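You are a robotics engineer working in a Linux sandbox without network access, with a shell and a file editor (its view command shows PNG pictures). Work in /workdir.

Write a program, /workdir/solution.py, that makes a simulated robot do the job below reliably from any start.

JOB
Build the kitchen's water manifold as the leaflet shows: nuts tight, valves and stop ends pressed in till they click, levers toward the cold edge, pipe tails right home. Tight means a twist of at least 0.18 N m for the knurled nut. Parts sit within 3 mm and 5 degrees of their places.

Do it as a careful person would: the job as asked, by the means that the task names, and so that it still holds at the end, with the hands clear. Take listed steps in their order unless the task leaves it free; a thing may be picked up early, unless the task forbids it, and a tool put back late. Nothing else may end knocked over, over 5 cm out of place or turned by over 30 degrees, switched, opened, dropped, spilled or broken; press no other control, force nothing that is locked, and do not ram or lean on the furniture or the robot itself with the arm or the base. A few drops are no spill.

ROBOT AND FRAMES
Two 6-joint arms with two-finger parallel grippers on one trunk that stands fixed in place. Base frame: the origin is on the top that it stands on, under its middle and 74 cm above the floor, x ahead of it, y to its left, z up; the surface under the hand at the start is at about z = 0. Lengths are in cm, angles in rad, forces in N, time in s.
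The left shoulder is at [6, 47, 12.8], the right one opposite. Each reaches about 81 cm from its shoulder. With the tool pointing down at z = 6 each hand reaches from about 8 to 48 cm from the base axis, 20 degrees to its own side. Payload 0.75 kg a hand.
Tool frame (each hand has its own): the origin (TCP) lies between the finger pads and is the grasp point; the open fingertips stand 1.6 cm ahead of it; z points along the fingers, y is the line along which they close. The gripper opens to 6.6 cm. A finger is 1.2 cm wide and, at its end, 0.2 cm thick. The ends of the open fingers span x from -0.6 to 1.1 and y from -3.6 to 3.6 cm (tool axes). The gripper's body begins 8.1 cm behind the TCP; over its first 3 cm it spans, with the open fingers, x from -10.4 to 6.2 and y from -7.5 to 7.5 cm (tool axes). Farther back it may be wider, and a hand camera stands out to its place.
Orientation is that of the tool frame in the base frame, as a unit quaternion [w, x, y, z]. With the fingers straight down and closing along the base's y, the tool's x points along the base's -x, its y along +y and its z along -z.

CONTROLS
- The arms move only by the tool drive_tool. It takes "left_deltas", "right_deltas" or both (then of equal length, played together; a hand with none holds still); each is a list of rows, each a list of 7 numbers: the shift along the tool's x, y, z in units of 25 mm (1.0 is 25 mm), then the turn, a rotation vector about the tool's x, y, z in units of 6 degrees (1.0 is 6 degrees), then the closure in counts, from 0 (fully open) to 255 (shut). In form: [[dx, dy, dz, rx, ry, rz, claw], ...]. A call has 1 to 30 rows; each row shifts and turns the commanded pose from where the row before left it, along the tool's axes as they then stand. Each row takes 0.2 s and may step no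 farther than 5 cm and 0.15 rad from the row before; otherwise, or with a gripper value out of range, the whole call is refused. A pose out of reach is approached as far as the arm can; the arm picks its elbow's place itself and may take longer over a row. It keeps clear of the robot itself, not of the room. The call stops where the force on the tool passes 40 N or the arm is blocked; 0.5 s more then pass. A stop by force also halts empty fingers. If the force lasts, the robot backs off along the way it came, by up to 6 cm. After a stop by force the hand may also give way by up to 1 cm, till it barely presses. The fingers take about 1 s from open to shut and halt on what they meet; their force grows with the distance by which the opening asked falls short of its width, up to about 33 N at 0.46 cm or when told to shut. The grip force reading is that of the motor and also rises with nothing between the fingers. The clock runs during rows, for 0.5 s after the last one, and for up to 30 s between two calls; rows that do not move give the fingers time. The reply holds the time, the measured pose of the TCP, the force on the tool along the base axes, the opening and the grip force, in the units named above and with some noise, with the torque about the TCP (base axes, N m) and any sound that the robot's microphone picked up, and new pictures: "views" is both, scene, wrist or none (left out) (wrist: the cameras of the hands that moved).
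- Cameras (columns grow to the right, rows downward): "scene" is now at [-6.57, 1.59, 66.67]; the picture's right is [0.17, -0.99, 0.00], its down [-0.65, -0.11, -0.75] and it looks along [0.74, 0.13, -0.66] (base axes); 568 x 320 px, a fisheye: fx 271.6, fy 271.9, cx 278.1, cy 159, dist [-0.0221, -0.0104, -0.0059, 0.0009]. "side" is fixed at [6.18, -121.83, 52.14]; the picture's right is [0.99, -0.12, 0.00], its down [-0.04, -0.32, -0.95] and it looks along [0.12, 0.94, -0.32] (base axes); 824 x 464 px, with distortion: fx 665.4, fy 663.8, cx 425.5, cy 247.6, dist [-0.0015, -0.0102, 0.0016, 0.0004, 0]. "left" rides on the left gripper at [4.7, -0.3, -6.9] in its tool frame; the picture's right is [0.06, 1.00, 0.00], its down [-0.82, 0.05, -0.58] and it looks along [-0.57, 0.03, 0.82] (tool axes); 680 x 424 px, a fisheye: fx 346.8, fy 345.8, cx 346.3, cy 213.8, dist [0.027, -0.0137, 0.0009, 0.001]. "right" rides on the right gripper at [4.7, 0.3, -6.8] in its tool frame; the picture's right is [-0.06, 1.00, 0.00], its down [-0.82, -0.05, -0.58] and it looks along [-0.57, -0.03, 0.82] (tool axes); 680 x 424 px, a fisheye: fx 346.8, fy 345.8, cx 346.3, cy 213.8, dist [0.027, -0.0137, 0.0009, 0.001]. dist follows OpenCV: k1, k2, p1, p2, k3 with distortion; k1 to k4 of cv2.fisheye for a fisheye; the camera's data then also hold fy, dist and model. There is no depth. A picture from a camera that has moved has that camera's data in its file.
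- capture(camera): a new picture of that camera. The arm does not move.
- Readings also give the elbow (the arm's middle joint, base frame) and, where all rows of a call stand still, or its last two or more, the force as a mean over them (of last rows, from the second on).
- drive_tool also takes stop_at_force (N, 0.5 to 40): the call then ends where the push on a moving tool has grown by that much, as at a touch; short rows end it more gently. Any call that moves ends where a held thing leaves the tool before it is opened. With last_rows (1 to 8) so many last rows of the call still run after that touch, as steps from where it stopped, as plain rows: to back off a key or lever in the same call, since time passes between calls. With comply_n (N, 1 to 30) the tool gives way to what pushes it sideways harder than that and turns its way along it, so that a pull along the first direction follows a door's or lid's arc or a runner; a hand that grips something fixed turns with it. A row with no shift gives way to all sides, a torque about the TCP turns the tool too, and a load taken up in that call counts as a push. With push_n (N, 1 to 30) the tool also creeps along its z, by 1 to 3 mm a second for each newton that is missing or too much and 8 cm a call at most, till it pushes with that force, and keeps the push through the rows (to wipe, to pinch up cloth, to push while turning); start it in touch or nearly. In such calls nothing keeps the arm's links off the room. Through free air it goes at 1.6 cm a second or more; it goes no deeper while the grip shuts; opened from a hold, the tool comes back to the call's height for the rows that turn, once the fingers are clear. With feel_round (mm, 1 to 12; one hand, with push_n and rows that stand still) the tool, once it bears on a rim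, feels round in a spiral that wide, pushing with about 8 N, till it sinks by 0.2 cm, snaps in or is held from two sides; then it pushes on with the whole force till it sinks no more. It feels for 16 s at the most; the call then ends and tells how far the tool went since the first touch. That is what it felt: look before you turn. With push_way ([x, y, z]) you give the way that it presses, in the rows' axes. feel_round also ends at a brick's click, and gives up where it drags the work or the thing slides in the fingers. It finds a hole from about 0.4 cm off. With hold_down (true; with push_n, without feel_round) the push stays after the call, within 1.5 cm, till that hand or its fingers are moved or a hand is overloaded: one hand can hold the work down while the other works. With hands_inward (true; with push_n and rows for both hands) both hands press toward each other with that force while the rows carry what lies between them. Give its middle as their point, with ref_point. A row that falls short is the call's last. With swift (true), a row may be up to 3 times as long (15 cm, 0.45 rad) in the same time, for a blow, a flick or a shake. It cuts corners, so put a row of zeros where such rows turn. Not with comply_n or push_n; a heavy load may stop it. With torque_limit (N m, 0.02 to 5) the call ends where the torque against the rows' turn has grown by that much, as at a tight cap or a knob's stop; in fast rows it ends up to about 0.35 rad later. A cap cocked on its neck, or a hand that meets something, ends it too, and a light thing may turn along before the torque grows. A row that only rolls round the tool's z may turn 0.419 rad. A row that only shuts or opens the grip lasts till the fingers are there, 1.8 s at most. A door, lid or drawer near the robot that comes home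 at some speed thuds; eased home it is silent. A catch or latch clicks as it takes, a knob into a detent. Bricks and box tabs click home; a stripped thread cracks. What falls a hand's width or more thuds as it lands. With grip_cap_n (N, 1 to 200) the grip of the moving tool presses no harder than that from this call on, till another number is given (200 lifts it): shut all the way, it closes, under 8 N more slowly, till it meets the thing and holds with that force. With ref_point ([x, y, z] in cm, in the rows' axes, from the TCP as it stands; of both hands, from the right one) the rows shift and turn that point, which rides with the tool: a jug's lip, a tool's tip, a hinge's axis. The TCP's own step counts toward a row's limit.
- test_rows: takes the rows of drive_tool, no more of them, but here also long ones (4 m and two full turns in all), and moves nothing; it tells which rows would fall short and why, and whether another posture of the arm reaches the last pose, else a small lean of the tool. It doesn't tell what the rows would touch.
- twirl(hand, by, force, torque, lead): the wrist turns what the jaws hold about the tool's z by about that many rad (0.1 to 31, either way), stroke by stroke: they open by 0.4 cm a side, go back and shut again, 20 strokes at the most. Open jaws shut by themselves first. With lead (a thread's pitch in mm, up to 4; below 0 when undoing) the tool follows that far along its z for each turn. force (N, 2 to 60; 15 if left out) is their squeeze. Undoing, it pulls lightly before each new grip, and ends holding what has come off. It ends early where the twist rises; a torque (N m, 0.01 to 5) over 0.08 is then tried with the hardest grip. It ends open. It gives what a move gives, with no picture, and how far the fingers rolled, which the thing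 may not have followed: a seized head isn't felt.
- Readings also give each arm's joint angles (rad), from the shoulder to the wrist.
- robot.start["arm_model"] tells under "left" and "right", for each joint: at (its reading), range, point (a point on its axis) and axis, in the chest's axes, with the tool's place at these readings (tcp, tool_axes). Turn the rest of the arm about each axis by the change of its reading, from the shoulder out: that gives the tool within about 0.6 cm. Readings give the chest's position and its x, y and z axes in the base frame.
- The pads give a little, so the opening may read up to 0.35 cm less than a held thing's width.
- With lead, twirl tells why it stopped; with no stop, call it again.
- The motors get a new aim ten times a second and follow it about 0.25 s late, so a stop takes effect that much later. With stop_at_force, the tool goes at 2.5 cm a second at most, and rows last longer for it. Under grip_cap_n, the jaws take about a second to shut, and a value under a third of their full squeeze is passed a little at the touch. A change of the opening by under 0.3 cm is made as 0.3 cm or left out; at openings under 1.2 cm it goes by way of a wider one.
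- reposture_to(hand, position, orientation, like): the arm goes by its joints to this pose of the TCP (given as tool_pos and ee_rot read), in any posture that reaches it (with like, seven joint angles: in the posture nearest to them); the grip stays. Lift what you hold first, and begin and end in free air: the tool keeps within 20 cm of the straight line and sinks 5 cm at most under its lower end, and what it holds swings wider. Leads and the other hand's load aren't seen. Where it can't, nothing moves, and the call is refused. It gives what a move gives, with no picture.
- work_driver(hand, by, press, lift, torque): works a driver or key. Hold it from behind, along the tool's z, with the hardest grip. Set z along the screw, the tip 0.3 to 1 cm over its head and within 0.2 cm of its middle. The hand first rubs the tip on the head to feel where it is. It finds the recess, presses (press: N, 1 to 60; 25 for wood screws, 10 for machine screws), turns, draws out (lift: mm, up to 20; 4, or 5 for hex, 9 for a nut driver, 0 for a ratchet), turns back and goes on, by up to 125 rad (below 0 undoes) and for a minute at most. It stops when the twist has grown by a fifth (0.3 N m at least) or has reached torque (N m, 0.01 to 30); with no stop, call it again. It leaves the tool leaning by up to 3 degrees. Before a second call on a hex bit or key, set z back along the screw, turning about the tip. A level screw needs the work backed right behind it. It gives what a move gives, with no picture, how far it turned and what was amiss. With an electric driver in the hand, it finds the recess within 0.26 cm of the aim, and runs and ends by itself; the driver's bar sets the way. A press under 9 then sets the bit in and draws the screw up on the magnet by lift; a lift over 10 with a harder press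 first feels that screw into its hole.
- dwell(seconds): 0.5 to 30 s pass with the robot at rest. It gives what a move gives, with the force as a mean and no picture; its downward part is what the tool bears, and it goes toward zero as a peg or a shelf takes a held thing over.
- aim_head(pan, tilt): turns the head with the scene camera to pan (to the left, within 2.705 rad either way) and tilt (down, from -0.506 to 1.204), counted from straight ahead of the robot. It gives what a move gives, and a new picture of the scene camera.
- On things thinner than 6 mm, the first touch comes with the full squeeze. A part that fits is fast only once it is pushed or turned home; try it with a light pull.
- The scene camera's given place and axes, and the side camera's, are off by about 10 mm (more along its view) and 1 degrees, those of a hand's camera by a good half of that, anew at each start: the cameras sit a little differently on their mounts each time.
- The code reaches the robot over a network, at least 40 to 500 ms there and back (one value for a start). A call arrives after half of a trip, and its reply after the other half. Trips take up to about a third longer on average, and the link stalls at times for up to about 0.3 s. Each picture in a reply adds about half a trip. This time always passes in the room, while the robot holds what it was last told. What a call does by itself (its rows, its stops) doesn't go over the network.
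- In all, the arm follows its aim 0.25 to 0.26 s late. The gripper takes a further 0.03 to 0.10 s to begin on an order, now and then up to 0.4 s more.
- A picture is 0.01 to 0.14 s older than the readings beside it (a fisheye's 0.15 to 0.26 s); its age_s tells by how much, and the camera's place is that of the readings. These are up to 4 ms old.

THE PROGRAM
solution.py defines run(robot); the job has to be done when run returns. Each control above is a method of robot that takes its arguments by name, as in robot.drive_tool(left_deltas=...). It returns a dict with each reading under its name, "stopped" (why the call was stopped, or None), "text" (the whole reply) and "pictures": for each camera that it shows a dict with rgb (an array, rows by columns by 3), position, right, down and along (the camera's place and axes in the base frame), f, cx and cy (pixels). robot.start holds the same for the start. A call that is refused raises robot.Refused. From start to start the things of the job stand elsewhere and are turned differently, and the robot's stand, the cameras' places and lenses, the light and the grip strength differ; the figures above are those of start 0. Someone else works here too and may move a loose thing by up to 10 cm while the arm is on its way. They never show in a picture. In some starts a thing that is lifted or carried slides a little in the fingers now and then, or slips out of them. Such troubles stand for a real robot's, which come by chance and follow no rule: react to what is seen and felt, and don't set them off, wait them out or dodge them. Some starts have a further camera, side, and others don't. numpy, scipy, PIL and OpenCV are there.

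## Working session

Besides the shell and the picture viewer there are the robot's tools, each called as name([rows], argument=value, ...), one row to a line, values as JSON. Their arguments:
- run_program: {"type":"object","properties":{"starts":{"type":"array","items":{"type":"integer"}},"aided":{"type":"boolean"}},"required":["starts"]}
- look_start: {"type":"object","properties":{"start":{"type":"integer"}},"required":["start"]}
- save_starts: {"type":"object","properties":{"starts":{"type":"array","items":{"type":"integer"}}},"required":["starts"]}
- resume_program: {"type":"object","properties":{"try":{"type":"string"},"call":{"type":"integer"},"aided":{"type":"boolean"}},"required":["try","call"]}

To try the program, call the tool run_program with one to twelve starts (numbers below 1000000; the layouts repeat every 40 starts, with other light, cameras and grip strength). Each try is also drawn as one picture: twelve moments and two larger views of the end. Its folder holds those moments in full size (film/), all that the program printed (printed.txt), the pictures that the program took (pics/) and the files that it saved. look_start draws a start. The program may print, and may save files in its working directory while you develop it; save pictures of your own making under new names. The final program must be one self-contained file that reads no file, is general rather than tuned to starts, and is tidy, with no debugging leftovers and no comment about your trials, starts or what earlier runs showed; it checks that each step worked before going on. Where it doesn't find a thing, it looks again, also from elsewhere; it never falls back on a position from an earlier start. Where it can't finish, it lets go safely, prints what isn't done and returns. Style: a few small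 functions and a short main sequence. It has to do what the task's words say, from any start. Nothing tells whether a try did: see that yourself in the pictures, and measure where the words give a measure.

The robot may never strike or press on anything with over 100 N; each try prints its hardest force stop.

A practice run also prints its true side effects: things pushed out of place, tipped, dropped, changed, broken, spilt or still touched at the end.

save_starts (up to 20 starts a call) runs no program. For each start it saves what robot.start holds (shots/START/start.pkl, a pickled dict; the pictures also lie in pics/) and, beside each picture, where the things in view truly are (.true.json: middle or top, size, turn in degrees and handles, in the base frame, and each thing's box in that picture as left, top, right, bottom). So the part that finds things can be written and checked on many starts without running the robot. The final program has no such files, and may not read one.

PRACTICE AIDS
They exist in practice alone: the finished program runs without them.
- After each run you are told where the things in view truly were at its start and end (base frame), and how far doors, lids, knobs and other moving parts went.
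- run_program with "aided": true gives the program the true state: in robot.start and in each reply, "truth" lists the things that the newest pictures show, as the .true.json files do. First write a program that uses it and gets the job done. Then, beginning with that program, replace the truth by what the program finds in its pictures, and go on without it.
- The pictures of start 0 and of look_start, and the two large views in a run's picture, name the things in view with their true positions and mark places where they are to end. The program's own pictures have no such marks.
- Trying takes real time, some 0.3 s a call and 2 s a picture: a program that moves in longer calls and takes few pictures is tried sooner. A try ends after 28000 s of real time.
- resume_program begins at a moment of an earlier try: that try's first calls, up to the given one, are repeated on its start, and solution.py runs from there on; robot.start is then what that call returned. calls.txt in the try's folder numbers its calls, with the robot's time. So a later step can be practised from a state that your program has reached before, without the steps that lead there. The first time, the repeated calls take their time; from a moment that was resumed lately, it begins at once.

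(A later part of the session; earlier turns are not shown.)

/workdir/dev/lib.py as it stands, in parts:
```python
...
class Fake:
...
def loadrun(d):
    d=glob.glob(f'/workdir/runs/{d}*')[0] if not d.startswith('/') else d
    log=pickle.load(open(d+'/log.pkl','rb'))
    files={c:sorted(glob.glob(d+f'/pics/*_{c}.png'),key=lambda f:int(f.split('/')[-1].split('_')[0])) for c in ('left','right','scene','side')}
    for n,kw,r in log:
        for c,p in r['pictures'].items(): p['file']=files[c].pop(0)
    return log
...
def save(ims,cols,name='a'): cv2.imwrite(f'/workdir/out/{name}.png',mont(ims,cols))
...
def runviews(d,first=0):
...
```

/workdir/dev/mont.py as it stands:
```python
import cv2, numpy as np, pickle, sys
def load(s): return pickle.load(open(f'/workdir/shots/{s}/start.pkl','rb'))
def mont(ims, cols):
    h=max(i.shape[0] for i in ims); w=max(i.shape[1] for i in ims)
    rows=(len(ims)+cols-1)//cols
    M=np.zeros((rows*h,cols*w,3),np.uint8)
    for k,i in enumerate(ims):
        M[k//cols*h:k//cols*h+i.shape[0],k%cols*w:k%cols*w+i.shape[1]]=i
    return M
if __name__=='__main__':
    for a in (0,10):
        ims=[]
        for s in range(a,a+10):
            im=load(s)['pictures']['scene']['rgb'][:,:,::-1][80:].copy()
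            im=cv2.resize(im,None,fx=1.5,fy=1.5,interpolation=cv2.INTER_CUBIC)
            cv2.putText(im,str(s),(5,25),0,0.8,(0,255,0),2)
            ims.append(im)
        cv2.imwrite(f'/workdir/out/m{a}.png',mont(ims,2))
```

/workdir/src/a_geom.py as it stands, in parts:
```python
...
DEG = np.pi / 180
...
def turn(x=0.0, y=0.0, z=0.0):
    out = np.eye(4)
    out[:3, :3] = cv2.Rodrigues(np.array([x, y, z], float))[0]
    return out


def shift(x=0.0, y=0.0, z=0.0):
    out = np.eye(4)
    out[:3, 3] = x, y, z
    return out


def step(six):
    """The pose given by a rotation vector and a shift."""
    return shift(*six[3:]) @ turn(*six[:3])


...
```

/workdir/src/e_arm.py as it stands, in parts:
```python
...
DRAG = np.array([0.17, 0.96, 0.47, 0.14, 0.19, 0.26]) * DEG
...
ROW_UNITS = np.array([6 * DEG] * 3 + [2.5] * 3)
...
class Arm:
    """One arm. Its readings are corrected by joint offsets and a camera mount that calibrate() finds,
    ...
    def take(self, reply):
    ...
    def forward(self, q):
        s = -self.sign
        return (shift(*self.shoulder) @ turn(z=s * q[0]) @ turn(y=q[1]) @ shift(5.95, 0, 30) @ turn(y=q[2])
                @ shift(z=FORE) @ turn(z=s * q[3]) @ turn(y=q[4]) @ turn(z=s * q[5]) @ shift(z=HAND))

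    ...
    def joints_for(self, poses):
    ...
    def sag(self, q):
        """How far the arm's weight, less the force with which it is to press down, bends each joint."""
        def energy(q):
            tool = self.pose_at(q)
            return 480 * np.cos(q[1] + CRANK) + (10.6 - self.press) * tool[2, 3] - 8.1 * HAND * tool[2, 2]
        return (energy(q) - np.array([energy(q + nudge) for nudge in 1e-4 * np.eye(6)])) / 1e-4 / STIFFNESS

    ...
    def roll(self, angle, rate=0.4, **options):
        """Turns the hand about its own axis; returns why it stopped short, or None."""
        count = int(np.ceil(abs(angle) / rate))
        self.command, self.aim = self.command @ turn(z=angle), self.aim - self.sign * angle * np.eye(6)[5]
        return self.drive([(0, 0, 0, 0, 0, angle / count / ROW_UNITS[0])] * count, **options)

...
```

run_program(starts=[6,0])

```text
start 6: the program ran to its end; ended at 1095 s after 343 calls; force stops 0; side effects: none; picture: runs/019_start6/film.png
truly, at the start (base frame, cm): manifold wall plate middle [28.6, 7.0, 2.7], turned 7.0 degrees; hot manifold middle [32.5, 35.1, 3.4], turned -90.0 degrees; cold manifold middle [25.7, 35.1, 3.4], turned -90.0 degrees; pipe tail middle [31.5, -32.9, 4.3], turned 180.0 degrees; pipe tail middle [31.5, -38.3, 4.3], turned 180.0 degrees; pipe tail middle [37.9, -16.7, 4.3], turned 180.0 degrees; pipe tail middle [37.9, -22.1, 4.3], turned 180.0 degrees; pipe tail middle [37.9, -27.5, 4.3], turned 180.0 degrees; pipe tail middle [37.9, -32.9, 4.3], turned 180.0 degrees; bridge clamp middle [39.5, 41.1, 1.5], turned -90.0 degrees; bridge clamp middle [47.2, 49.4, 0.7], turned 113.0 degrees; red stem valve middle [24.5, -16.7, 4.2], turned -90.0 degrees; red stem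 valve middle [24.5, -22.1, 4.2], turned -90.0 degrees; red stem valve middle [24.5, -27.5, 4.2], turned -90.0 degrees; stop end middle [25.1, -32.9, 2.7], turned 180.0 degrees; blue stem valve middle [21.9, -45.4, 1.1], turned -94.0 degrees
truly, at the end (base frame, cm): manifold wall plate middle [28.3, 7.4, 2.7], turned 9.0 degrees; hot manifold middle [26.0, 11.1, 3.6], turned 9.0 degrees; cold manifold middle [27.3, 3.3, 3.6], turned 9.0 degrees; pipe tail middle [31.5, -32.9, 4.3], turned 180.0 degrees; pipe tail middle [31.5, -38.3, 4.3], turned 180.0 degrees; pipe tail middle [37.9, -16.7, 4.3], turned 180.0 degrees; pipe tail middle [37.9, -22.1, 4.3], turned 180.0 degrees; pipe tail middle [37.9, -27.5, 4.3], turned 180.0 degrees; pipe tail middle [37.9, -32.9, 4.3], turned 180.0 degrees; bridge clamp middle [17.8, 5.8, 3.8], turned -81.0 degrees; bridge clamp middle [38.9, 9.2, 3.8], turned 99.0 degrees; red stem valve middle [24.5, -16.7, 4.2], turned -90.0 degrees; red stem valve middle [24.5, -22.1, 4.2], turned -90.0 degrees; red stem valve middle [24.5, -27.5, 4.2], turned -90.0 degrees; stop end middle [25.1, -32.9, 2.7], turned 180.0 degrees; blue stem valve middle [21.9, -45.4, 1.1], turned -94.0 degrees
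on.py", line 1026, in travel
    arm.follow(min(paths, key=price), **options)
    ~~~~~~~~~~^^^^^^^^^^^^^^^^^^^^^^^^^^^^^^^^^^
  File "solution.py", line 585, in follow
    if self.drive(rows[first:first + 30], views if first + 30 >= len(rows) else "none"):
       ~~~~~~~~~~^^^^^^^^^^^^^^^^^^^^^^^^^^^^^^^^^^^^^^^^^^^^^^^^^^^^^^^^^^^^^^^^^^^^^^
  File "solution.py", line 570, in drive
    raise Mishap(f"the {name} slipped out of the fingers")
<run_path>.Mishap: the nut slipped out of the fingers

calls 343 cpu 201

start 0: the program ran to its end; ended at 663 s after 191 calls; force stops 0; side effects: none; picture: runs/019_start0/film.png
truly, at the start (base frame, cm): manifold wall plate middle [31.2, 7.5, 2.7], turned -86.0 degrees; hot manifold middle [27.5, 40.2, 3.4], turned -90.0 degrees; cold manifold middle [20.2, 38.4, 3.4], turned 79.0 degrees; pipe tail middle [26.5, -27.9, 4.3], turned -180.0 degrees; pipe tail middle [26.5, -33.3, 4.3], turned -180.0 degrees; pipe tail middle [32.9, -11.7, 4.3], turned -180.0 degrees; pipe tail middle [32.9, -17.1, 4.3], turned -180.0 degrees; pipe tail middle [32.9, -22.5, 4.3], turned -180.0 degrees; pipe tail middle [32.9, -27.9, 4.3], turned -180.0 degrees; bridge clamp middle [39.1, 46.0, 1.1], turned -179.0 degrees; bridge clamp middle [39.5, 54.9, 1.1], turned -96.0 degrees; red stem valve middle [19.5, -11.7, 4.2], turned -90.0 degrees; red stem valve middle [19.5, -17.1, 4.2], turned -90.0 degrees; red stem valve middle [19.5, -22.5, 4.2], turned -90.0 degrees; stop end middle [20.1, -27.9, 2.7], turned -180.0 degrees; blue stem valve middle [19.9, -38.4, 1.1], turned 49.0 degrees
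truly, at the end (base frame, cm): manifold wall plate middle [31.1, 7.6, 2.7], turned -86.0 degrees; hot manifold middle [35.4, 1.7, 4.3], turned 94.0 degrees; cold manifold middle [20.2, 38.4, 3.4], turned 79.0 degrees; pipe tail middle [26.4, -28.0, 4.3], turned -180.0 degrees; pipe tail middle [26.4, -33.4, 4.3], turned -180.0 degrees; pipe tail middle [32.7, -11.7, 4.3], turned -180.0 degrees; pipe tail middle [32.7, -17.1, 4.3], turned -180.0 degrees; pipe tail middle [32.8, -22.5, 4.3], turned -180.0 degrees; pipe tail middle [32.8, -27.9, 4.3], turned -180.0 degrees; bridge clamp middle [47.6, 39.1, 0.7], turned -106.0 degrees; bridge clamp middle [39.5, 54.9, 1.1], turned -96.0 degrees; red stem valve middle [19.4, -11.8, 4.2], turned -90.0 degrees; red stem valve middle [19.4, -17.2, 4.2], turned -90.0 degrees; red stem valve middle [19.4, -22.6, 4.2], turned -90.0 degrees; stop end middle [20.0, -28.0, 2.7], turned -180.0 degrees; blue stem valve middle [19.9, -38.5, 1.1], turned 49.0 degrees
all last):
  File "solution.py", line 1318, in run
    try: main(robot)
         ~~~~^^^^^^^
  File "solution.py", line 1342, in main
    build(begin(robot))
    ~~~~~^^^^^^^^^^^^^^
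  File "solution.py", line 1292, in build
    install(bench, seats[0])
    ~~~~~~~^^^^^^^^^^^^^^^^^
  File "solution.py", line 1262, in install
    part = choose(bench, seat)
  File "solution.py", line 1206, in choose
    raise Mishap(f"no {seat.name} is to be seen")
<run_path>.Mishap: no cold manifold is to be seen

calls 191 cpu 223
```

```bash
cd /workdir; grep -v -E "cand|settle|travel| cal " runs/019_start0/notes.txt | cut -c1-170 | head -60
```

```text
30 calibrated
46 checkpoint 0 t=184 cpu=54
46 plan hot manifold 0.08 left lean 0.0 [34.65  8.    1.4 ] False
48   locate hot manifold 0.91 226 [-0.74  1.2  -0.53 -0.14 -0.01 -0.14]
52   gripped 2.58 [-0.31  0.03  0.06 -0.03  0.18 -0.01] [-0.31  0.03  0.06 -0.05  0.19  0.07]
55   held 0.09 265 [ 0.07 -0.    0.33 -0.17  0.05  0.25]
55   locate plate 0.98 196 [ 0.01 -0.01 -0.14 -0.01 -0.   -0.04]
61   lower 0.0 [ 0.14 -0.12 -0.09  0.01  0.12  1.67] [ 3.7 -4.5  0.3] 
62   lower 0.0 [ 0.29 -0.45  0.05  0.02  0.12  1.3 ] [ 4.4 -4.4  1.4] 
63   lower 0.0 [ 0.29 -0.45  0.05 -0.    0.11  1.28] [0.7 0.2 0.5] 
64   lower 4.0 [ 0.29 -0.45  0.05  0.01  0.1   1.24] [-3.1  2.3  2. ] 
64 MISHAP the hot manifold stays 1.2 cm short
78 checkpoint 0 t=288 cpu=85
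78 plan hot manifold 0.01 left lean 0.08 [34.65  8.    1.36] False
79   held 0.12 255 [ 0.03  0.06 -0.07 -0.34  0.03 -0.07]
79   locate plate 0.97 194 [-0.01 -0.02 -0.   -0.02 -0.02 -0.  ]
84   lower 0.0 [-0.15 -0.44  0.13  0.15  0.14  1.89] [ 3.7 -4.7  0.8] 
85   lower 0.0 [-0.16 -0.61  0.27  0.16  0.07  1.6 ] [ 4.4 -6.2  1.1] 
86   lower 0.0 [-0.16 -0.61  0.26  0.11  0.07  1.48] [ 4.  -5.3  1.2] 
87   lower 0.0 [-0.16 -0.61  0.26  0.1   0.07  1.46] [-0.4 -0.1 -0.4] 
88   lower 4.0 [-0.01 -0.78  0.34  0.11  0.06  1.27] [ 2.1 -3.1  2.7] 
89   lower 4.0 [-0.01 -0.78  0.33  0.09  0.06  1.17] [ 2.9 -3.   2.1] 
90   lower 4.0 [-0.01 -0.78  0.33  0.1   0.06  1.15] [-0.1  0.5  1.5] 
90 MISHAP the hot manifold stays 1.2 cm short
104 checkpoint 0 t=372 cpu=116
104 plan hot manifold 0.01 left lean 0.11 [34.63  8.02  1.36] False
105   held 0.12 258 [-0.02 -0.02 -0.32  0.    0.05  0.23]
105   locate plate 0.97 192 [-0.01 -0.01 -0.1   0.05 -0.02 -0.01]
111   lower 0.0 [ 0.13 -0.37  0.39  0.02  0.04  1.8 ] [ 5.7 -7.8 -1.2] 
112   lower 0.0 [ 0.2  -0.62  0.21 -0.02  0.04  1.57] [ 0.6 -2.2 -0.5] 
113   lower 0.0 [ 0.12 -0.54  0.38 -0.07  0.02  1.57] [-3.7  5.1 -2. ] 
114   lower 4.0 [ 0.12 -0.54  0.22 -0.05  0.04  1.54] [-5.7  6.8 -0.1] 
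114 MISHAP the hot manifold stays 1.5 cm short
128 checkpoint 0 t=456 cpu=150
128 plan hot manifold 0.01 left lean 0.09 [34.61  7.96  1.35] False
129   held 0.08 255 [-0.08 -0.03 -0.25 -0.06 -0.01  0.23]
129   locate plate 0.97 192 [-0.01 -0.01  0.13 -0.08 -0.02 -0.01]
136   lower 0.0 [ 0.15 -0.15  0.21  0.06  0.13  2.03] [ 2.6 -4.7 -2.1] 
137   lower 4.0 [ 0.15 -0.16  0.21  0.03  0.11  1.94] [ 2.9 -5.1  1.1] 
137 MISHAP the hot manifold stays 1.9 cm short
151 checkpoint 0 t=543 cpu=182
151 plan hot manifold 0.01 left lean 0.04 [34.58  8.05  1.35] False
152   held 0.1 255 [-0.    0.33 -0.03 -0.01 -0.03  0.24]
152   locate plate 0.97 194 [-0.02 -0.01  0.18 -0.06 -0.01  0.  ]
157   lower 0.0 [-0.23 -0.63  0.17 -0.01 -0.02  1.47] [ 4.4 -6.6  0.2] 
158   lower 0.0 [ 0.   -0.89  0.16  0.05  0.04  1.33] [-0.9  1.4  1.3] 
159   lower 0.0 [ 0.07 -1.13 -0.01  0.12  0.1   1.22] [-0.6  1.3  4. ] 
160   lower 0.0 [ 0.07 -1.13  0.14  0.06  0.04  0.99] [ 2.1 -2.7  2.4] 
161   lower 0.0 [ 0.15 -1.22  0.3   0.07  0.05  0.92] [ 1.  -0.7  3.1] 
162   lower 4.0 [-0.09 -0.97  0.3   0.03  0.01  0.61] [ 1.1 -1.2  3. ] 
163   lower 4.0 [-0.24 -0.8   0.38 -0.03 -0.03  0.31] [ 0.4 -2.2  3.1] 
164   lower 4.0 [-0.16 -0.73  0.37 -0.06 -0.02  0.16] [-0.9  1.5 10. ] 
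165   lower 4.0 [-0.16 -0.73  0.37 -0.05 -0.01  0.15] [ 2.  -3.1 15.1] 
169   locate plate 0.78 496 [ 0.54 -0.12  0.14 -0.49  0.02  0.06]
169 RESULT Seat(step=1, name='hot manifold', x=0, y=4.0, z=1.4, yaw=0, force=4) 0.86 217 [-0.85 -4.39 -0.11  0.3  -0.08  0.14]
169 checkpoint 1 t=599 cpu=183
169 MISHAP no cold manifold is to be seen
191 checkpoint 1 t=663 cpu=223
191 MISHAP no cold manifold is to be seen
191 CRASH Traceback (most recent call last):
```

```bash
cd /workdir; grep -v -E "cand|settle|travel| cal |lower" runs/019_start6/notes.txt | cut -c1-170 | head -90
```

```text
30 calibrated
46 checkpoint 0 t=206 cpu=50
46 plan hot manifold 0.06 left lean 0.0 [28.47 11.17  1.4 ] False
48   locate hot manifold 0.92 210 [ 0.8   0.54 -0.11 -0.03  0.07  0.12]
52   gripped 2.57 [ 0.08  0.27 -0.06 -0.01 -0.    0.05] [ 0.08  0.27 -0.07 -0.01 -0.01  0.09]
54   held 0.77 248 [-0.15 -0.39  0.21 -0.08  0.01  0.04]
54   locate plate 0.97 145 [ 0.18 -0.01 -0.11 -0.01 -0.1  -0.01]
75   locate plate 0.92 393 [ 0.29 -0.08  0.28 -0.09  0.01  0.04]
75 RESULT Seat(step=1, name='hot manifold', x=0, y=4.0, z=1.4, yaw=0, force=4) 0.83 206 [-0.5  -0.14  0.05  0.02 -0.04 -0.05]
75 checkpoint 1 t=281 cpu=51
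75 plan cold manifold 0.07 left lean 0.48 [29.58  3.15  1.39] False
77   locate cold manifold 0.8 213 [ 0.68  0.96  0.06 -0.09  0.07  0.14]
82   gripped 2.57 [ 0.29  0.06 -0.01 -0.05  0.02 -0.01] [ 0.28  0.06 -0.01 -0.01  0.02  0.05]
84   held 0.5 265 [ 0.03 -0.59  0.07 -0.08 -0.03  0.07]
84   locate plate 0.76 156 [ 0.23 -0.02  0.46 -0.03  0.01 -0.1 ]
95   locate plate 0.74 444 [-0.45 -0.02 -0.54  0.06  0.02  0.09]
95 RESULT Seat(step=1, name='cold manifold', x=0, y=-4.0, z=1.4, yaw=0, force=4) 0.78 211 [ 0.36 -0.06 -0.04  0.05  0.04 -0.09]
95 checkpoint 2 t=324 cpu=53
95 plan clamp 0.09 left lean 0.28 [39.68  8.74  3.14] False
97   locate clamp 0.95 105 [0.03 0.17 0.35 0.01 0.06 0.08]
104   gripped 1.97 [-0.27 -0.62 -0.57  0.05  0.08 -0.42] [-0.27 -0.62 -0.66  0.03  0.06 -0.4 ]
106   held 0.84 117 [ 0.03  0.08  0.13 -0.11  0.05  0.17]
106   locate plate 0.66 245 [-0.17 -0.08  0.03 -0.15 -0.05 -0.22]
120   locate plate 0.76 365 [ 0.11 -0.12  0.13  0.08  0.01  0.14]
120 RESULT Seat(step=2, name='clamp', x=10.8, y=0, z=3.1, yaw=1.5707963267948966, force=4) 0.73 43 [-0.   -0.11  0.1   0.09 -0.01 -0.01]
120 checkpoint 3 t=376 cpu=55
120 plan clamp 0.1 left lean 0.39 [18.25  5.45  2.97] False
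122   locate clamp 0.95 106 [ 0.17  0.34 -0.33  0.06 -0.15  0.16]
128   gripped 1.97 [ 0.09 -0.04 -0.04  0.08 -0.08  0.12] [ 0.25  0.12 -0.04  0.09 -0.12  0.17]
130   held 0.81 120 [ 0.01 -0.33 -0.19 -0.11 -0.04  0.37]
130   locate plate 0.62 348 [-0.14 -0.   -0.07  0.09  0.08  0.  ]
141 MISHAP the clamp stays 1.3 cm short
155 checkpoint 3 t=464 cpu=77
155 plan clamp 0.01 left lean 0.48 [18.32  5.56  2.97] False
156   held 0.81 111 [-0.02 -0.3   0.02  0.02  0.03  0.27]
156   locate plate 0.62 365 [-0.03 -0.05 -0.03  0.01 -0.01  0.  ]
170   locate plate 0.72 498 [ 0.04 -0.13  0.1   0.02 -0.01  0.02]
170 RESULT Seat(step=2, name='clamp', x=-10.8, y=0, z=3.1, yaw=1.5707963267948966, force=4) 0.85 48 [ 0.03  0.03 -0.25  0.15 -0.02  0.17]
170 checkpoint 4 t=510 cpu=78
170 MISHAP no nut is to be seen
192 checkpoint 4 t=581 cpu=101
192 plan nut 0.02 left lean 0.52 [39.68  8.81  4.56] False
194   locate nut 0.61 52 [-0.04  0.29  4.17 -0.11 -0.03  0.07]
200   gripped 2.35 [ 0.41 -1.06 -0.41 -0.13 -0.03 -0.55] [ 0.42 -0.94 -0.42 -0.08 -0.04 -0.51]
203   held 0.4 72 [ 0.03 -0.04 -0.01 -0.01  0.01 -0.09]
203   locate plate 0.73 440 [-0.17 -0.08  0.03 -0.03 -0.06  0.01]
217   stroke [-0.86  0.77 39.48 -0.07 -0.02  0.38] 0.07 2.35 None
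222   stroke [-1.33 -0.27 39.21  0.22 -0.02  0.39] 0.08 2.35 None
227   stroke [-1.24  0.51 39.23 -0.1  -0.15  0.48] 0.04 2.35 None
232   stroke [-1.08  0.44 39.11 -0.08 -0.1   0.56] 0.04 2.35 None
237   stroke [-1.07  0.69 39.59 -0.16 -0.17  0.59] -0.01 2.35 None
242   stroke [-1.14  0.54 39.69 -0.11 -0.15  0.63] 0.03 2.35 None
247   STOP stopped in row 15 (left hand): the held thing left the tool; the commanded pose is now the measured one [39.76  8.69  7.69]
247 MISHAP the nut slipped out of the fingers
270 checkpoint 4 t=802 cpu=132
270 plan nut 0.02 left lean 0.6 [39.66  8.76  4.58] False
272   locate nut 0.55 50 [ 0.15  0.2   2.16 -0.14  0.    0.02]
277   gripped 2.38 [ 0.03 -0.67 -0.68 -0.06  0.02 -0.46] [-0.05 -0.26 -0.68  0.01 -0.05 -0.21]
279   STOP stopped in row 7 (left hand): the held thing left the tool; the commanded pose is now the measured one [39.13  9.37 11.96]
279 MISHAP the nut slipped out of the fingers
302 checkpoint 4 t=921 cpu=166
302 plan nut 0.02 left lean 0.6 [39.66  8.76  4.58] False
304   locate nut 0.61 51 [ 0.03  0.17  4.27 -0.16 -0.02  0.02]
309   gripped 2.38 [ 0.15 -0.59 -0.31 -0.09 -0.09 -0.44] [ 0.15 -0.59 -0.42 -0.1   0.01 -0.37]
311   STOP stopped in row 7 (left hand): the held thing left the tool; the commanded pose is now the measured one [39.16  9.51 11.88]
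311 MISHAP the nut slipped out of the fingers
334 checkpoint 4 t=1044 cpu=200
334 plan nut 0.02 left lean 0.6 [39.66  8.76  4.58] False
336   locate nut 0.64 51 [ 0.14  0.2  -2.37 -0.16  0.02  0.02]
341   gripped 2.4 [ 0.06 -0.59 -0.19 -0.08  0.08 -0.37] [ 0.11 -0.49 -0.09 -0.08 -0.02 -0.28]
343   STOP stopped in row 6 (left hand): the held thing left the tool; the commanded pose is now the measured one [39.18  9.58 11.93]
343 MISHAP the nut slipped out of the fingers
343 CRASH Traceback (most recent call last):
  File "solution.py", line 1318, in run
    try: main(robot)
         ~~~~^^^^^^^
  File "solution.py", line 1342, in main
    build(begin(robot))
    ~~~~~^^^^^^^^^^^^^^
  File "solution.py", line 1292, in build
    install(bench, seats[0])
    ~~~~~~~^^^^^^^^^^^^^^^^^
  File "solution.py", line 1265, in install
    screw_on(bench, arm, place)
    ~~~~~~~~^^^^^^^^^^^^^^^^^^^
  File "solution.py", line 1238, in screw_on
    place, entry = line_up(bench, arm, place, bench.assembly())
                   ~~~~~~~^^^^^^^^^^^^^^^^^^^^^^^^^^^^^^^^^^^^^
  File "solution.py", line 1137, in line_up
    view = look(bench, arm, shift(z=entry + 1) @ place @ arm.hold @ shift(-1.5, 0, -3.5))
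```

```bash
cd /workdir; awk '($1>=55 && $1<=74)||($1>=97&&$1<=104)||($1>=131&&$1<=141)||($1>=194&&$1<=216)' runs/019_start6/notes.txt | cut -c1-190; grep cand runs/019_start0/notes.txt | awk '$1==46' | grep -E "manif|nut" | cut -c1-100;  grep cand runs/019_start6/notes.txt | awk '$1==46' | grep -E "nut" | cut -c1-100
```

```text
56   settle [-0.11  0.1  -0.33] [-0.13 -0.4  -0.17  0.05  0.05 -0.07] [0. 0. 0. 0. 0. 0.]
57   settle [-0.04  0.19 -0.49] [ 0.22 -0.8   0.17 -0.23 -0.35  0.22] [-0.13  0.    0.    0.05  0.   -0.07]
58   settle [-0.01  0.05  0.07] [-0.13  0.23 -0.23  0.28  0.22 -0.01] [ 0.09 -0.8   0.17 -0.18 -0.35  0.15]
59   lower 0.0 [-0.52 -0.36 -0.11 -0.02 -0.05  1.97] [ 1.1 -1.2 -0.8] 
60   lower 0.0 [-0.4  -0.38 -0.09 -0.03  0.04  1.79] [ 0.1  0.3 -1.7] 
61   lower 0.0 [-0.39 -0.38 -0.09 -0.02 -0.04  1.6 ] [ 1.1 -1.  -1.2] 
62   lower 0.0 [-0.38 -0.39 -0.07 -0.07 -0.02  1.41] [ 0.8 -2.2 -1.1] 
63   lower 0.0 [-0.38 -0.29 -0.16 -0.09 -0.03  1.16] [-0.4 -0.1 -1.3] 
64   lower 0.0 [-0.49 -0.41 -0.14 -0.07 -0.04  0.98] [ 0.7 -2.5  0. ] 
65   lower 0.0 [-0.49 -0.41 -0.13 -0.05 -0.04  0.82] [ 1.4 -2.  -0.6] 
66   lower 0.0 [-0.25 -0.31 -0.12 -0.07 -0.03  0.62] [ 0.7 -0.8 -0.3] 
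67   lower 0.0 [-0.37 -0.32 -0.22 -0.07 -0.04  0.44] [ 0.9 -0.7 -0.4] 
68   lower 0.0 [-0.36 -0.32 -0.21 -0.05 -0.01  0.31] [ 0.4 -2.5 -0.3] 
69   lower 0.0 [-0.48 -0.43 -0.08 -0.05 -0.03  0.26] [ 1.1 -0.8  0.9] 
70   lower 4.0 [-0.47 -0.32  0.04 -0.1  -0.04  0.04] [ 1.4 -2.4  7.8] 
71   lower 4.0 [-0.47 -0.32  0.04 -0.1  -0.04  0.04] [ 0.5 -1.3 13.4] 
97   locate clamp 0.95 105 [0.03 0.17 0.35 0.01 0.06 0.08]
99   settle [0.21 0.11 0.3 ] [-0.09  0.11  0.55  0.5  -0.26 -0.25] [0. 0. 0. 0. 0. 0.]
100   settle [0.24 0.15 0.41] [-0.15  0.22  0.55  0.78 -0.49 -0.48] [-0.09  0.    0.    0.    0.    0.  ]
101   settle [ 0.12 -0.05 -0.13] [-0.09 -0.35  0.32  0.09 -0.09 -0.08] [-0.24  0.22  0.55  0.78 -0.49 -0.48]
102   settle [-0.   -0.02 -0.06] [ 0.03 -0.06  0.03 -0.13  0.02  0.2 ] [-0.32 -0.13  0.87  0.88 -0.59 -0.56]
104   gripped 1.97 [-0.27 -0.62 -0.57  0.05  0.08 -0.42] [-0.27 -0.62 -0.66  0.03  0.06 -0.4 ]
132   settle [0.37 0.06 0.01] [ 0.5  -0.18  0.34  0.07 -0.36  0.68] [0. 0. 0. 0. 0. 0.]
133   settle [-0.21  0.09 -0.17] [-0.3  -0.29  0.11  0.29 -0.47 -0.12] [0.5  0.   0.   0.07 0.   0.68]
134   settle [ 0.04 -0.14  0.03] [ 0.1  -0.    0.06 -0.11  0.28  0.16] [ 0.19 -0.29  0.11  0.36 -0.47  0.56]
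135   settle [-0.13  0.01 -0.03] [-0.02 -0.   -0.06 -0.22 -0.13 -0.07] [ 0.29 -0.29  0.17  0.25 -0.19  0.72]
137   lower 0.0 [-0.04  0.42  0.19 -0.04 -0.12  1.86] [ 0.7 -3.9  3.3] 
138   lower 0.0 [-0.04  0.42  0.2  -0.05 -0.15  1.62] [ 1.1 -2.4  3.2] 
139   lower 0.0 [-0.06  0.41  0.23 -0.06 -0.12  1.38] [ 0.4 -3.   3.7] 
140   lower 0.0 [-0.06  0.41  0.23 -0.1  -0.15  1.3 ] [ 0.3 -2.  12.5] 
141   lower 4.0 [-0.05  0.58  0.24 -0.12 -0.15  1.3 ] [ 0.4 -4.8 16.6] 
141 MISHAP the clamp stays 1.3 cm short
194   locate nut 0.61 52 [-0.04  0.29  4.17 -0.11 -0.03  0.07]
196   settle [ 0.48 -0.11  0.5 ] [-0.15 -0.19  1.42  0.43 -0.79  0.03] [0. 0. 0. 0. 0. 0.]
197   settle [ 0.38 -0.04  0.04] [ 0.02 -0.82  1.3   0.14 -0.91 -0.09] [-0.15  0.    0.    0.43  0.    0.03]
198   settle [ 0.06 -0.01  0.12] [ 0.13  0.1   0.1  -0.15 -0.11  0.03] [-0.13 -0.82  1.3   0.57 -0.91 -0.06]
200   gripped 2.35 [ 0.41 -1.06 -0.41 -0.13 -0.03 -0.55] [ 0.42 -0.94 -0.42 -0.08 -0.04 -0.51]
201   travel left [39.05 10.24 12.29] 0 29.0
203   held 0.4 72 [ 0.03 -0.04 -0.01 -0.01  0.01 -0.09]
203   locate plate 0.73 440 [-0.17 -0.08  0.03 -0.03 -0.06  0.01]
205   settle [ 0.27 -0.1   0.22] [ 0.08 -0.38  1.17  0.14 -0.6   0.13] [0. 0. 0. 0. 0. 0.]
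206   settle [ 0.17 -0.1  -0.16] [ 0.08 -0.72  0.94  0.08 -0.49  0.31] [0.08 0.   0.   0.14 0.   0.13]
207   settle [ 0.08 -0.12  0.09] [ 0.08 -0.21  0.49 -0.26 -0.2   0.13] [ 0.16 -0.72  0.94  0.23 -0.49  0.44]
208   settle [ 0.02 -0.   -0.04] [-0.03  0.02 -0.03  0.08  0.2  -0.1 ] [ 0.25 -0.93  1.43 -0.03 -0.68  0.57]
209   lower 0.0 [-0.36  0.12  0.21  0.01  0.04  0.31] [ 5.2 -8.2  1.7] 
210   lower 0.0 [-0.45  0.33  0.24  0.    0.06  0.05] [ 2.1 -2.6  3.3] 
211   lower 0.0 [-0.39  0.48  0.26 -0.04  0.04 -0.05] [ 2.9 -2.3  4. ] 
212   lower 0.0 [-0.46  0.33  0.26 -0.02  0.05 -0.16] [ 2.2 -2.3  4.5] 
213   lower 0.0 [-0.46  0.33  0.27 -0.03  0.04 -0.28] [ 1.8 -3.3  2.9] 
214   lower 0.0 [-0.46  0.33  0.28 -0.04 -0.01 -0.38] [ 1.9 -1.   7.9] 
215   lower 0.0 [-0.46  0.33  0.28 -0.04 -0.02 -0.39] [ 3.  -4.  12.1] 
46    cand nut 0.89 79 [40.78 40.55  1.67] 1.0
46    cand nut 0.71 80 [34.92 30.94  1.51] 1.0
46    cand nut 0.64 81 [35.02 30.85  1.67] -1.0
46    cand hot manifold 0.57 547 [26.61 32.41  3.43] 1.0
46    cand hot manifold 0.55 556 [26.48 42.    3.56] 1.0
46    cand nut 0.92 69 [46.94 32.9   1.58] 1.0
46    cand nut 0.92 68 [41.08 23.22  1.71] 1.0
46    cand nut 0.7 72 [47.06 32.86  1.92] -1.0
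```

```bash
cd /workdir/dev; cat > t6.py <<'E'
from lib import *
V,cal,log=runviews(sys.argv[1],0); calls=[int(a) for a in sys.argv[3:]]; f=float(sys.argv[2])
V=[v for v in V if v.call in calls]
ims=[cv2.resize(v.rgb[:,:,::-1].astype(np.uint8),None,fx=f,fy=f,interpolation=cv2.INTER_AREA) for v in V]
for v,im in zip(V,ims): cv2.putText(im,str(v.call),(5,20),0,.6,(0,255,0),2)
save(ims,3 if f<.8 else 2)
E
python3 t6.py 019_start0 .7 32 33 34 35 36 48 55 169
```

```text
(no output)
```

View /workdir/out/a.png

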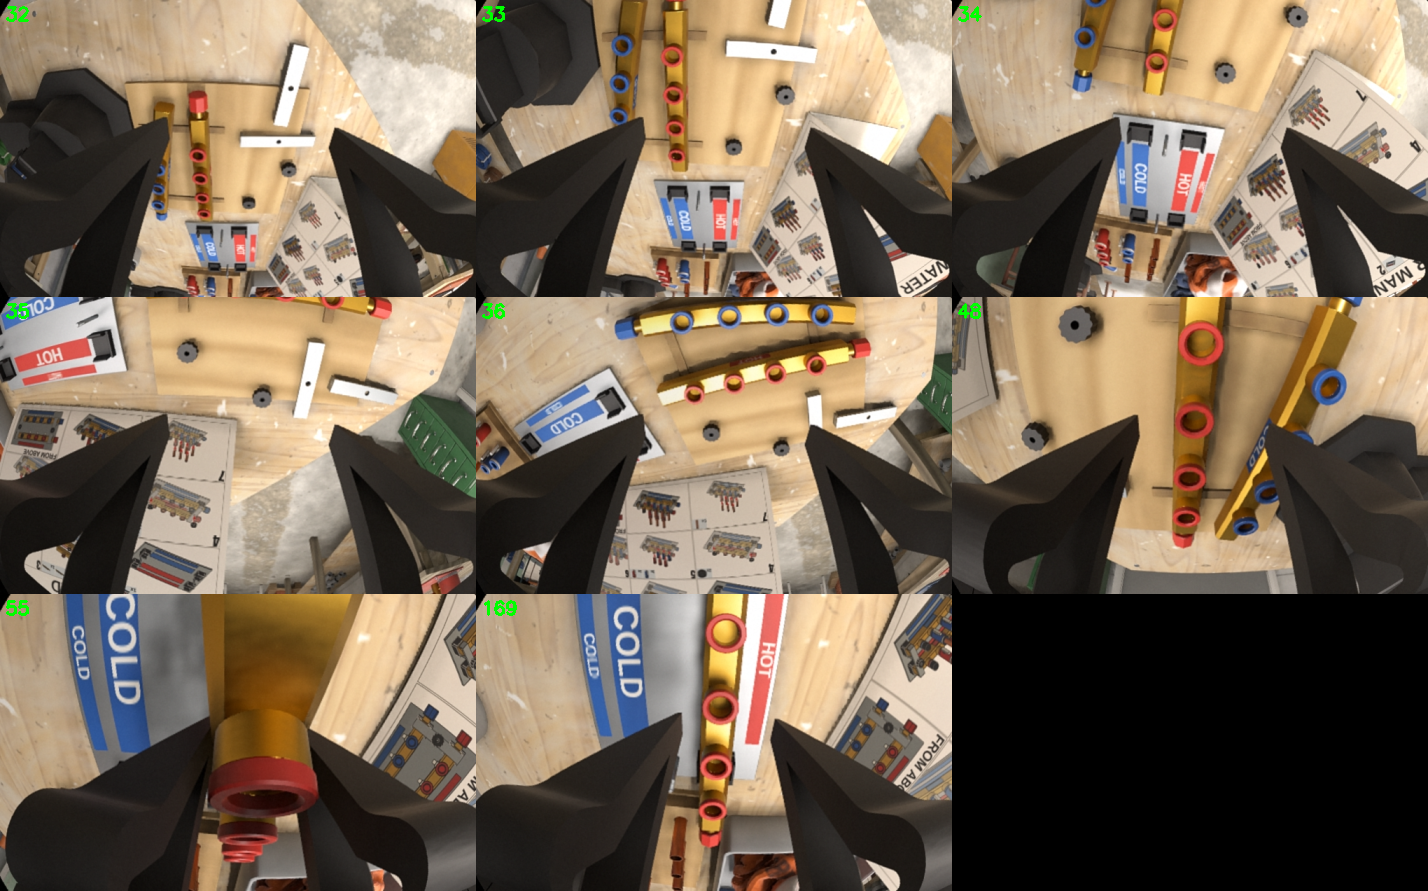

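```bash
cd /workdir/dev; python3 -c "import matplotlib" ; cat > fr2.py <<'E'
from lib import *
def series(run,side):
    log=loadrun(run); a=Arm(Fake(log[0][2]),side); cal=pickle.load(open(glob.glob(f'/workdir/runs/{run}*')[0]+'/cal.pkl','rb'))
    cmd=None; out=[]
    for i,(n,kw,r) in enumerate(log[1:],1):
        q0=a.joints; 
        if side+'_tool_pos' not in r: continue
        a.take(r); a.offsets=np.zeros(6)
        if n=='reposture_to' and kw['hand']==side:
            w,x,y,z=kw['orientation']; cmd=shift(*kw['position'])@turn(*Rotation.from_quat([x,y,z,w]).as_rotvec()); continue
        if n!='drive_tool' or side+'_deltas' not in kw or cmd is None: continue
        Q=[a.joints_for(cmd)]
        for row in kw[side+'_deltas']:
            cmd=cmd@step(np.roll(np.array(row[:6]),3)*ROW_UNITS); Q.append(a.joints_for(cmd))
        if r['stopped']: cmd=None; continue
        a.offsets=cal[side][0]
        out.append(dict(i=i,Q=np.array(Q),q0=q0,q=a.joints,sag=a.sag(a.joints),open=a.opening,t=r['time']))
    return out
if __name__=='__main__':
    S=series(sys.argv[1],sys.argv[2]); lo,hi=map(int,sys.argv[3:5])
    for s in S:
        if lo<=s['i']<=hi: print(s['i'],len(s['Q'])-1,'e',(s['Q'][-1]+s['sag']-s['q'])/DEG,'dq',(s['q']-s['q0'])/DEG,'sag',s['sag'][[1,2,4]]/DEG)
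E
python3 fr2.py 019_start6 left 192 216;  python3 fr2.py 019_start6 left 97 104
```

```text
193 2 e [-0.61 -0.8   1.34  0.46 -0.34 -0.3 ] dq [ 0.    0.11 -0.11  0.    0.    0.  ] sag [ 0.61  0.49 -0.  ]
194 14 e [ 0.21  0.42  0.54  0.23 -0.51  0.47] dq [ 28.71  29.56  -7.28  -0.17 -22.8   14.67] sag [ 1.38  0.47 -0.  ]
195 2 e [ 0.21  0.3   0.66  0.23 -0.51  0.47] dq [ 0.    0.11 -0.11  0.    0.    0.  ] sag [ 1.38  0.47 -0.  ]
196 6 e [-0.01  0.79  1.89  0.51 -0.98  0.29] dq [  0.17   3.9    6.07   0.   -10.03   4.3 ] sag [1.43 0.45 0.  ]
197 10 e [ 0.04 -1.76  0.84  0.71 -0.72  0.2 ] dq [-0.17  0.63  0.11  0.29  0.11  0.11] sag [ 1.44  0.44 -0.01]
198 10 e [ 0.17 -1.68  0.94  0.56 -0.83  0.23] dq [-0.11 -0.92  1.2   0.29 -0.8  -0.11] sag [ 1.42  0.44 -0.  ]
199 5 e [ 0.15  1.1   1.44  0.32 -0.66  0.11] dq [ 0.    1.38  2.18  0.23 -4.53  0.11] sag [1.44 0.43 0.01]
200 2 e [ 0.15  0.99  1.44  0.32 -0.66  0.11] dq [0.   0.11 0.   0.   0.   0.  ] sag [1.44 0.43 0.  ]
201 5 e [ 0.04 -1.51  0.31  0.44 -0.14  0.1 ] dq [ 0.11 -1.66 -1.55 -0.11  3.84  0.  ] sag [ 1.42  0.44 -0.  ]
202 30 e [ 0.24  0.33  0.74  0.05 -0.43  0.47] dq [ 29.28   8.88 -29.11  -1.2   20.97 151.2 ] sag [ 1.67  0.49 -0.01]
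203 1 e [ 0.24  0.33  0.85  0.05 -0.54  0.47] dq [ 0.    0.   -0.11  0.    0.11  0.  ] sag [ 1.67  0.49 -0.01]
204 2 e [ 0.37  0.49  0.59  0.08 -0.58  0.52] dq [ 0.4   3.38 -2.12  0.11 -1.72  0.52] sag [ 1.74  0.49 -0.  ]
205 2 e [ 0.25  0.59  1.64  0.07 -0.79  0.39] dq [ 0.11  0.69  2.41  0.   -3.09  0.17] sag [ 1.75  0.48 -0.  ]
206 10 e [ 0.33 -1.67  0.47  0.09 -0.3   0.7 ] dq [ 0.    0.34  0.23  0.06 -0.11 -0.17] sag [ 1.75  0.48 -0.01]
207 10 e [ 0.42 -1.88  0.96 -0.18 -0.49  0.83] dq [ 0.   -0.52  0.46  0.34 -0.29  0.17] sag [ 1.75  0.48 -0.  ]
208 10 e [ 0.38 -1.86  0.93 -0.09 -0.29  0.74] dq [ 0.11 -0.23  0.52 -0.34 -0.4   0.23] sag [ 1.74  0.48 -0.  ]
209 2 e [ 0.21 -0.49  1.64  0.2  -0.51  0.35] dq [ 0.17  0.    0.69 -0.29 -0.8   0.4 ] sag [ 1.74  0.48 -0.  ]
210 2 e [ 0.21  0.42  1.56  0.2  -0.56  0.35] dq [ 0.    0.    0.52  0.   -0.57  0.  ] sag [ 1.74  0.48 -0.  ]
211 2 e [ 0.21  0.55  1.61  0.2  -0.62  0.36] dq [ 0.    0.    0.23  0.   -0.34  0.  ] sag [ 1.74  0.48 -0.  ]
212 1 e [ 0.21  0.49  1.66  0.19 -0.73  0.36] dq [ 0.    0.11  0.06  0.   -0.06  0.  ] sag [ 1.74  0.48 -0.  ]
213 1 e [ 0.21  0.43  1.78  0.31 -0.67  0.36] dq [ 0.    0.11  0.   -0.11 -0.23  0.  ] sag [ 1.74  0.48 -0.  ]
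214 1 e [ 0.21  0.38  1.9   0.31 -0.74  0.31] dq [ 0.    0.11  0.    0.   -0.11  0.06] sag [ 1.74  0.48 -0.  ]
215 1 e [ 0.21  0.44  1.89  0.31 -0.91  0.31] dq [0.   0.   0.11 0.   0.   0.  ] sag [ 1.74  0.48 -0.  ]
216 2 e [ 0.21  0.55  1.72  0.31 -0.62  0.31] dq [ 0.   -0.11  0.17  0.   -0.29  0.  ] sag [1.74 0.48 0.  ]
97 29 e [-0.16  0.81  0.19  0.38 -0.17 -0.25] dq [ -65.15  -20.     33.46   -0.97  -16.79 -139.86] sag [1.2  0.47 0.02]
98 2 e [-0.16  0.81  0.25  0.38 -0.17 -0.25] dq [ 0.    0.   -0.06  0.    0.    0.  ] sag [1.2  0.47 0.02]
99 6 e [-0.26  1.07  1.02  0.5  -0.45 -0.18] dq [ -0.06   5.21   5.67   0.17 -11.12   0.46] sag [1.28 0.43 0.03]
100 9 e [-0.41 -0.74  0.08  0.93 -0.3  -0.22] dq [ 0.06 -0.11  0.   -0.29  0.23  0.23] sag [1.28 0.43 0.02]
101 9 e [-0.49 -1.08  0.4   1.02 -0.4  -0.3 ] dq [-0.06  0.57  0.23  0.69 -0.4  -0.4 ] sag [1.29 0.43 0.02]
102 9 e [-0.47 -1.15  0.43  0.88 -0.37 -0.1 ] dq [-0.11 -0.29  0.29  0.23 -0.11 -0.29] sag [1.28 0.43 0.02]
103 5 e [-0.12  1.45  1.29  0.45 -0.95 -0.18] dq [-0.4   2.01  1.49  0.4  -3.9   0.  ] sag [1.31 0.41 0.03]
104 2 e [-0.12  1.45  1.29  0.33 -0.84 -0.18] dq [ 0.    0.    0.    0.11 -0.11  0.  ] sag [1.31 0.41 0.03]Traceback (most recent call last):
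  File "<string>", line 1, in <module>
    import matplotlib
ModuleNotFoundError: No module named 'matplotlib'
```

```bash
cd /workdir/dev; cat > fr3.py <<'E'
from fr2 import *
run,side=sys.argv[1:3]
S=series(run,side); a=Arm(Fake(loadrun(run)[0][2]),side)
for s in S:
    if len(s['Q'])<7: continue
    d=s['Q'][-1]-s['Q'][-6]; ok=abs(d)>1.5*DEG
    if not ok[[1,2,4]].all(): continue
    e=s['Q'][-1]+s['sag']-s['q']-DRAG*np.sign(d)
    P=a.forward(s['q']); P2=a.forward(s['q']+e)
    print(s['i'],'q',s['q'][[1,2,4]],'dir',np.sign(d)[[1,2,4]],'e',e/DEG,'cart',P2[:3,3]-P[:3,3])
E
python3 fr3.py 019_start6 left | awk 'NR<45' | cut -c1-150
```

```text
2 q [-0.24  1.69  1.69] dir [ 1. -1.  1.] e [-0.04 -0.2  -0.09 -0.01  0.03  0.19] cart [-0.04  0.02  0.15]
5 q [-0.2   2.13  0.76] dir [ 1. -1. -1.] e [-0.18 -0.38  0.05 -0.19  0.24  0.11] cart [0.09 0.17 0.17]
6 q [0.5  1.06 1.77] dir [ 1. -1.  1.] e [ 0.01  0.33 -0.05 -0.09 -0.02  0.09] cart [ 0.05 -0.02 -0.25]
7 q [-0.02  1.78  1.06] dir [-1.  1. -1.] e [-0.07 -0.05  0.21  0.36 -0.09  0.04] cart [-0.09  0.04 -0.11]
8 q [0.87 0.5  2.05] dir [ 1. -1.  1.] e [-0.03  1.07 -0.71  0.02  0.49  0.2 ] cart [ 0.05  0.01 -0.6 ]
9 q [0.36 1.29 1.62] dir [-1.  1. -1.] e [-0.05  0.05  0.25 -0.05 -0.16 -0.21] cart [ 0.02  0.06 -0.17]
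10 q [0.83 0.47 2.12] dir [ 1. -1.  1.] e [ 0.07  0.26  0.52 -0.1  -0.24  0.07] cart [-0.02 -0.01 -0.46]
11 q [0.18 1.55 1.34] dir [-1.  1. -1.] e [-0.21 -0.01  0.21  0.24  0.28 -0.21] cart [-0.05  0.16 -0.08]
12 q [-0.36  2.45  0.56] dir [-1.  1. -1.] e [-0.32 -0.17  0.35  0.52  0.14 -0.57] cart [-0.07  0.17 -0.1 ]
13 q [-0.42  2.5   0.39] dir [-1.  1. -1.] e [ 0.01 -0.08  0.15 -0.08  0.38  0.19] cart [-0.04  0.18 -0.13]
14 q [-0.27  2.2   0.74] dir [ 1. -1.  1.] e [-0.07 -0.65  0.24  0.38 -0.01 -0.22] cart [-0.11  0.1   0.24]
15 q [0.49 1.09 1.73] dir [ 1. -1.  1.] e [-0.    0.13  0.31  0.19 -0.01 -0.01] cart [-0.11  0.02 -0.23]
16 q [-0.02  1.78  1.06] dir [-1.  1. -1.] e [-0.07 -0.2   0.41  0.33 -0.02 -0.17] cart [-0.13  0.15 -0.13]
17 q [-0.23  1.68  1.67] dir [ 1. -1.  1.] e [-0.44 -0.37  0.32  0.12 -0.07 -0.07] cart [-0.2   0.15  0.02]
36 q [-0.67  2.1   1.59] dir [-1.  1.  1.] e [0.12 0.12 0.1  0.04 0.04 0.54] cart [-0.04 -0.03 -0.1 ]
38 q [-0.23  1.68  1.67] dir [ 1. -1.  1.] e [-0.16 -0.48  0.32  0.09 -0.18 -0.04] cart [-0.15  0.03  0.08]
50 q [-0.02  2.2   0.95] dir [ 1.  1. -1.] e [ 0.16 -0.17  0.21  0.08 -0.3   0.23] cart [-0.06 -0.09 -0.  ]
79 q [-0.19  2.4   0.94] dir [ 1.  1. -1.] e [-0.09 -0.38  0.32  0.57 -0.49 -0.39] cart [-0.08 -0.1   0.02]
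99 q [0.28 1.81 0.97] dir [ 1.  1. -1.] e [-0.09  0.11  0.55  0.36 -0.26 -0.44] cart [-0.27 -0.05 -0.34]
106 q [0.63 1.02 1.47] dir [ 1. -1.  1.] e [ 0.03 -0.08  0.56  0.11 -0.44  0.02] cart [-0.09  0.01 -0.22]
124 q [0.07 2.09 0.91] dir [ 1.  1. -1.] e [ 0.08 -0.26  0.49  0.49 -0.28  0.18] cart [-0.22 -0.14 -0.07]
130 q [0.37 1.48 1.28] dir [ 1. -1.  1.] e [ 0.27 -0.2   0.94  0.06 -0.55  0.41] cart [-0.29  0.19 -0.32]
146 q [-0.22  1.68  1.67] dir [ 1. -1.  1.] e [-0.33 -0.98  0.78  0.09 -0.18  0.19] cart [-0.42  0.08  0.09]
175 q [-0.22  1.67  1.67] dir [ 1. -1.  1.] e [-0.56 -0.98  1.    0.44 -0.3   0.08] cart [-0.45  0.08 -0.03]
182 q [-0.65  2.09  1.59] dir [-1.  1.  1.] e [ 0.29 -0.77  0.62  0.22  0.16  0.66] cart [-0.4   0.1  -0.11]
184 q [-0.21  1.67  1.67] dir [ 1. -1.  1.] e [-0.62 -1.37  1.18  0.44 -0.3   0.08] cart [-0.6   0.09  0.08]
194 q [0.31 1.53 1.28] dir [ 1. -1. -1.] e [ 0.04 -0.54  1.01  0.37 -0.32  0.21] cart [-0.41 -0.01 -0.1 ]
196 q [0.38 1.64 1.1 ] dir [ 1.  1. -1.] e [ 0.16 -0.17  1.42  0.37 -0.79  0.03] cart [-0.58 -0.04 -0.55]
202 q [0.53 1.16 1.45] dir [ 1. -1.  1.] e [ 0.07 -0.63  1.21  0.19 -0.62  0.21] cart [-0.27  0.13 -0.08]
260 q [-0.67  2.1   1.59] dir [-1.  1.  1.] e [ 0.12  0.12 -0.01 -0.19  0.04  0.54] cart [ 0.03  0.01 -0.03]
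262 q [-0.23  1.69  1.67] dir [ 1. -1.  1.] e [ 0.07 -0.37  0.09  0.03 -0.12  0.36] cart [-0.06 -0.06  0.14]
272 q [0.55 1.02 1.55] dir [ 1. -1.  1.] e [-0.11  0.63 -0.21  0.07  0.26  0.21] cart [ 0.06  0.04 -0.46]
285 q [-0.24  1.69  1.67] dir [-1. -1.  1.] e [-0.04  1.08 -0.08  0.26 -0.01  0.08] cart [ 0.29 -0.03 -0.51]
292 q [-0.67  2.1   1.59] dir [-1.  1.  1.] e [ 0.12  0.12  0.21 -0.07 -0.01  0.03] cart [-0.03  0.01 -0.16]
294 q [-0.23  1.69  1.67] dir [ 1. -1.  1.] e [-0.04 -0.37  0.03  0.09 -0.01  0.08] cart [-0.09 -0.02  0.17]
304 q [0.54 1.03 1.55] dir [ 1. -1.  1.] e [-0.12  0.29 -0.04  0.11  0.14  0.19] cart [ 0.04  0.07 -0.24]
317 q [-0.24  1.69  1.67] dir [-1. -1.  1.] e [0.07 1.17 0.03 0.26 0.11 0.19] cart [ 0.25 -0.09 -0.62]
324 q [-0.67  2.1   1.59] dir [-1.  1.  1.] e [-0.8   0.12 -0.07  0.1   0.16 -0.43] cart [ 0.11  0.19 -0.01]
326 q [-0.23  1.69  1.67] dir [ 1. -1.  1.] e [-0.04 -0.59  0.03  0.03 -0.01  0.08] cart [-0.15 -0.01  0.28]
336 q [0.54 1.04 1.54] dir [ 1. -1.  1.] e [-0.38  0.4  -0.21  0.3   0.13 -0.18] cart [ 0.21  0.12 -0.25]
```

```bash
cd /workdir; grep cand runs/019_start6/notes.txt | awk '$1==46' | grep -E "stop|nut" | cut -c1-100; grep cand runs/019_start0/notes.txt | awk '$1==46' | grep -E "stop|nut|valve" | cut -c1-100; cd dev; python3 t6.py 019_start6 .7 106 120 130 194 203 272
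```

```text
46    cand nut 0.92 69 [46.94 32.9   1.58] 1.0
46    cand nut 0.92 68 [41.08 23.22  1.71] 1.0
46    cand stop end 0.83 67 [ 32.32 -27.22   2.52] 1.0
46    cand stop end 0.73 69 [ 25.88 -32.8    2.47] 1.0
46    cand nut 0.7 72 [47.06 32.86  1.92] -1.0
46    cand stop end 0.93 76 [ 19.55 -27.69   2.74] 1.0
46    cand stop end 0.9 72 [ 25.93 -22.32   2.77] 1.0
46    cand nut 0.89 79 [40.78 40.55  1.67] 1.0
46    cand red valve 0.87 186 [ 19.02 -22.33   4.37] 1.0
46    cand red valve 0.81 180 [ 19.01 -16.94   4.34] 1.0
46    cand red valve 0.8 167 [ 19.02 -11.51   4.28] 1.0
46    cand blue valve 0.77 167 [ 25.53 -11.46   4.23] 1.0
46    cand blue valve 0.71 186 [ 25.49 -16.83   4.25] 1.0
46    cand nut 0.71 80 [34.92 30.94  1.51] 1.0
46    cand nut 0.64 81 [35.02 30.85  1.67] -1.0
46    cand blue valve 0.63 185 [ 19.06 -37.56   0.08] -0.04
46    cand stop end 0.6 85 [40.18 40.57  1.78] -0.03
46    cand stop end 0.55 72 [ 25.94 -17.01   2.85] 1.0
46    cand blue valve 0.53 129 [26.12  2.92  1.4 ] -0.01
46    cand red valve 0.53 97 [34.25 13.91  1.03] 0.06
46    cand blue valve 0.53 107 [27.34  2.11  0.95] 0.01
46    cand red valve 0.51 81 [34.21 15.05  1.1 ] 0.06
46    cand blue valve 0.51 105 [27.27  0.99  1.38] 0.08
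```

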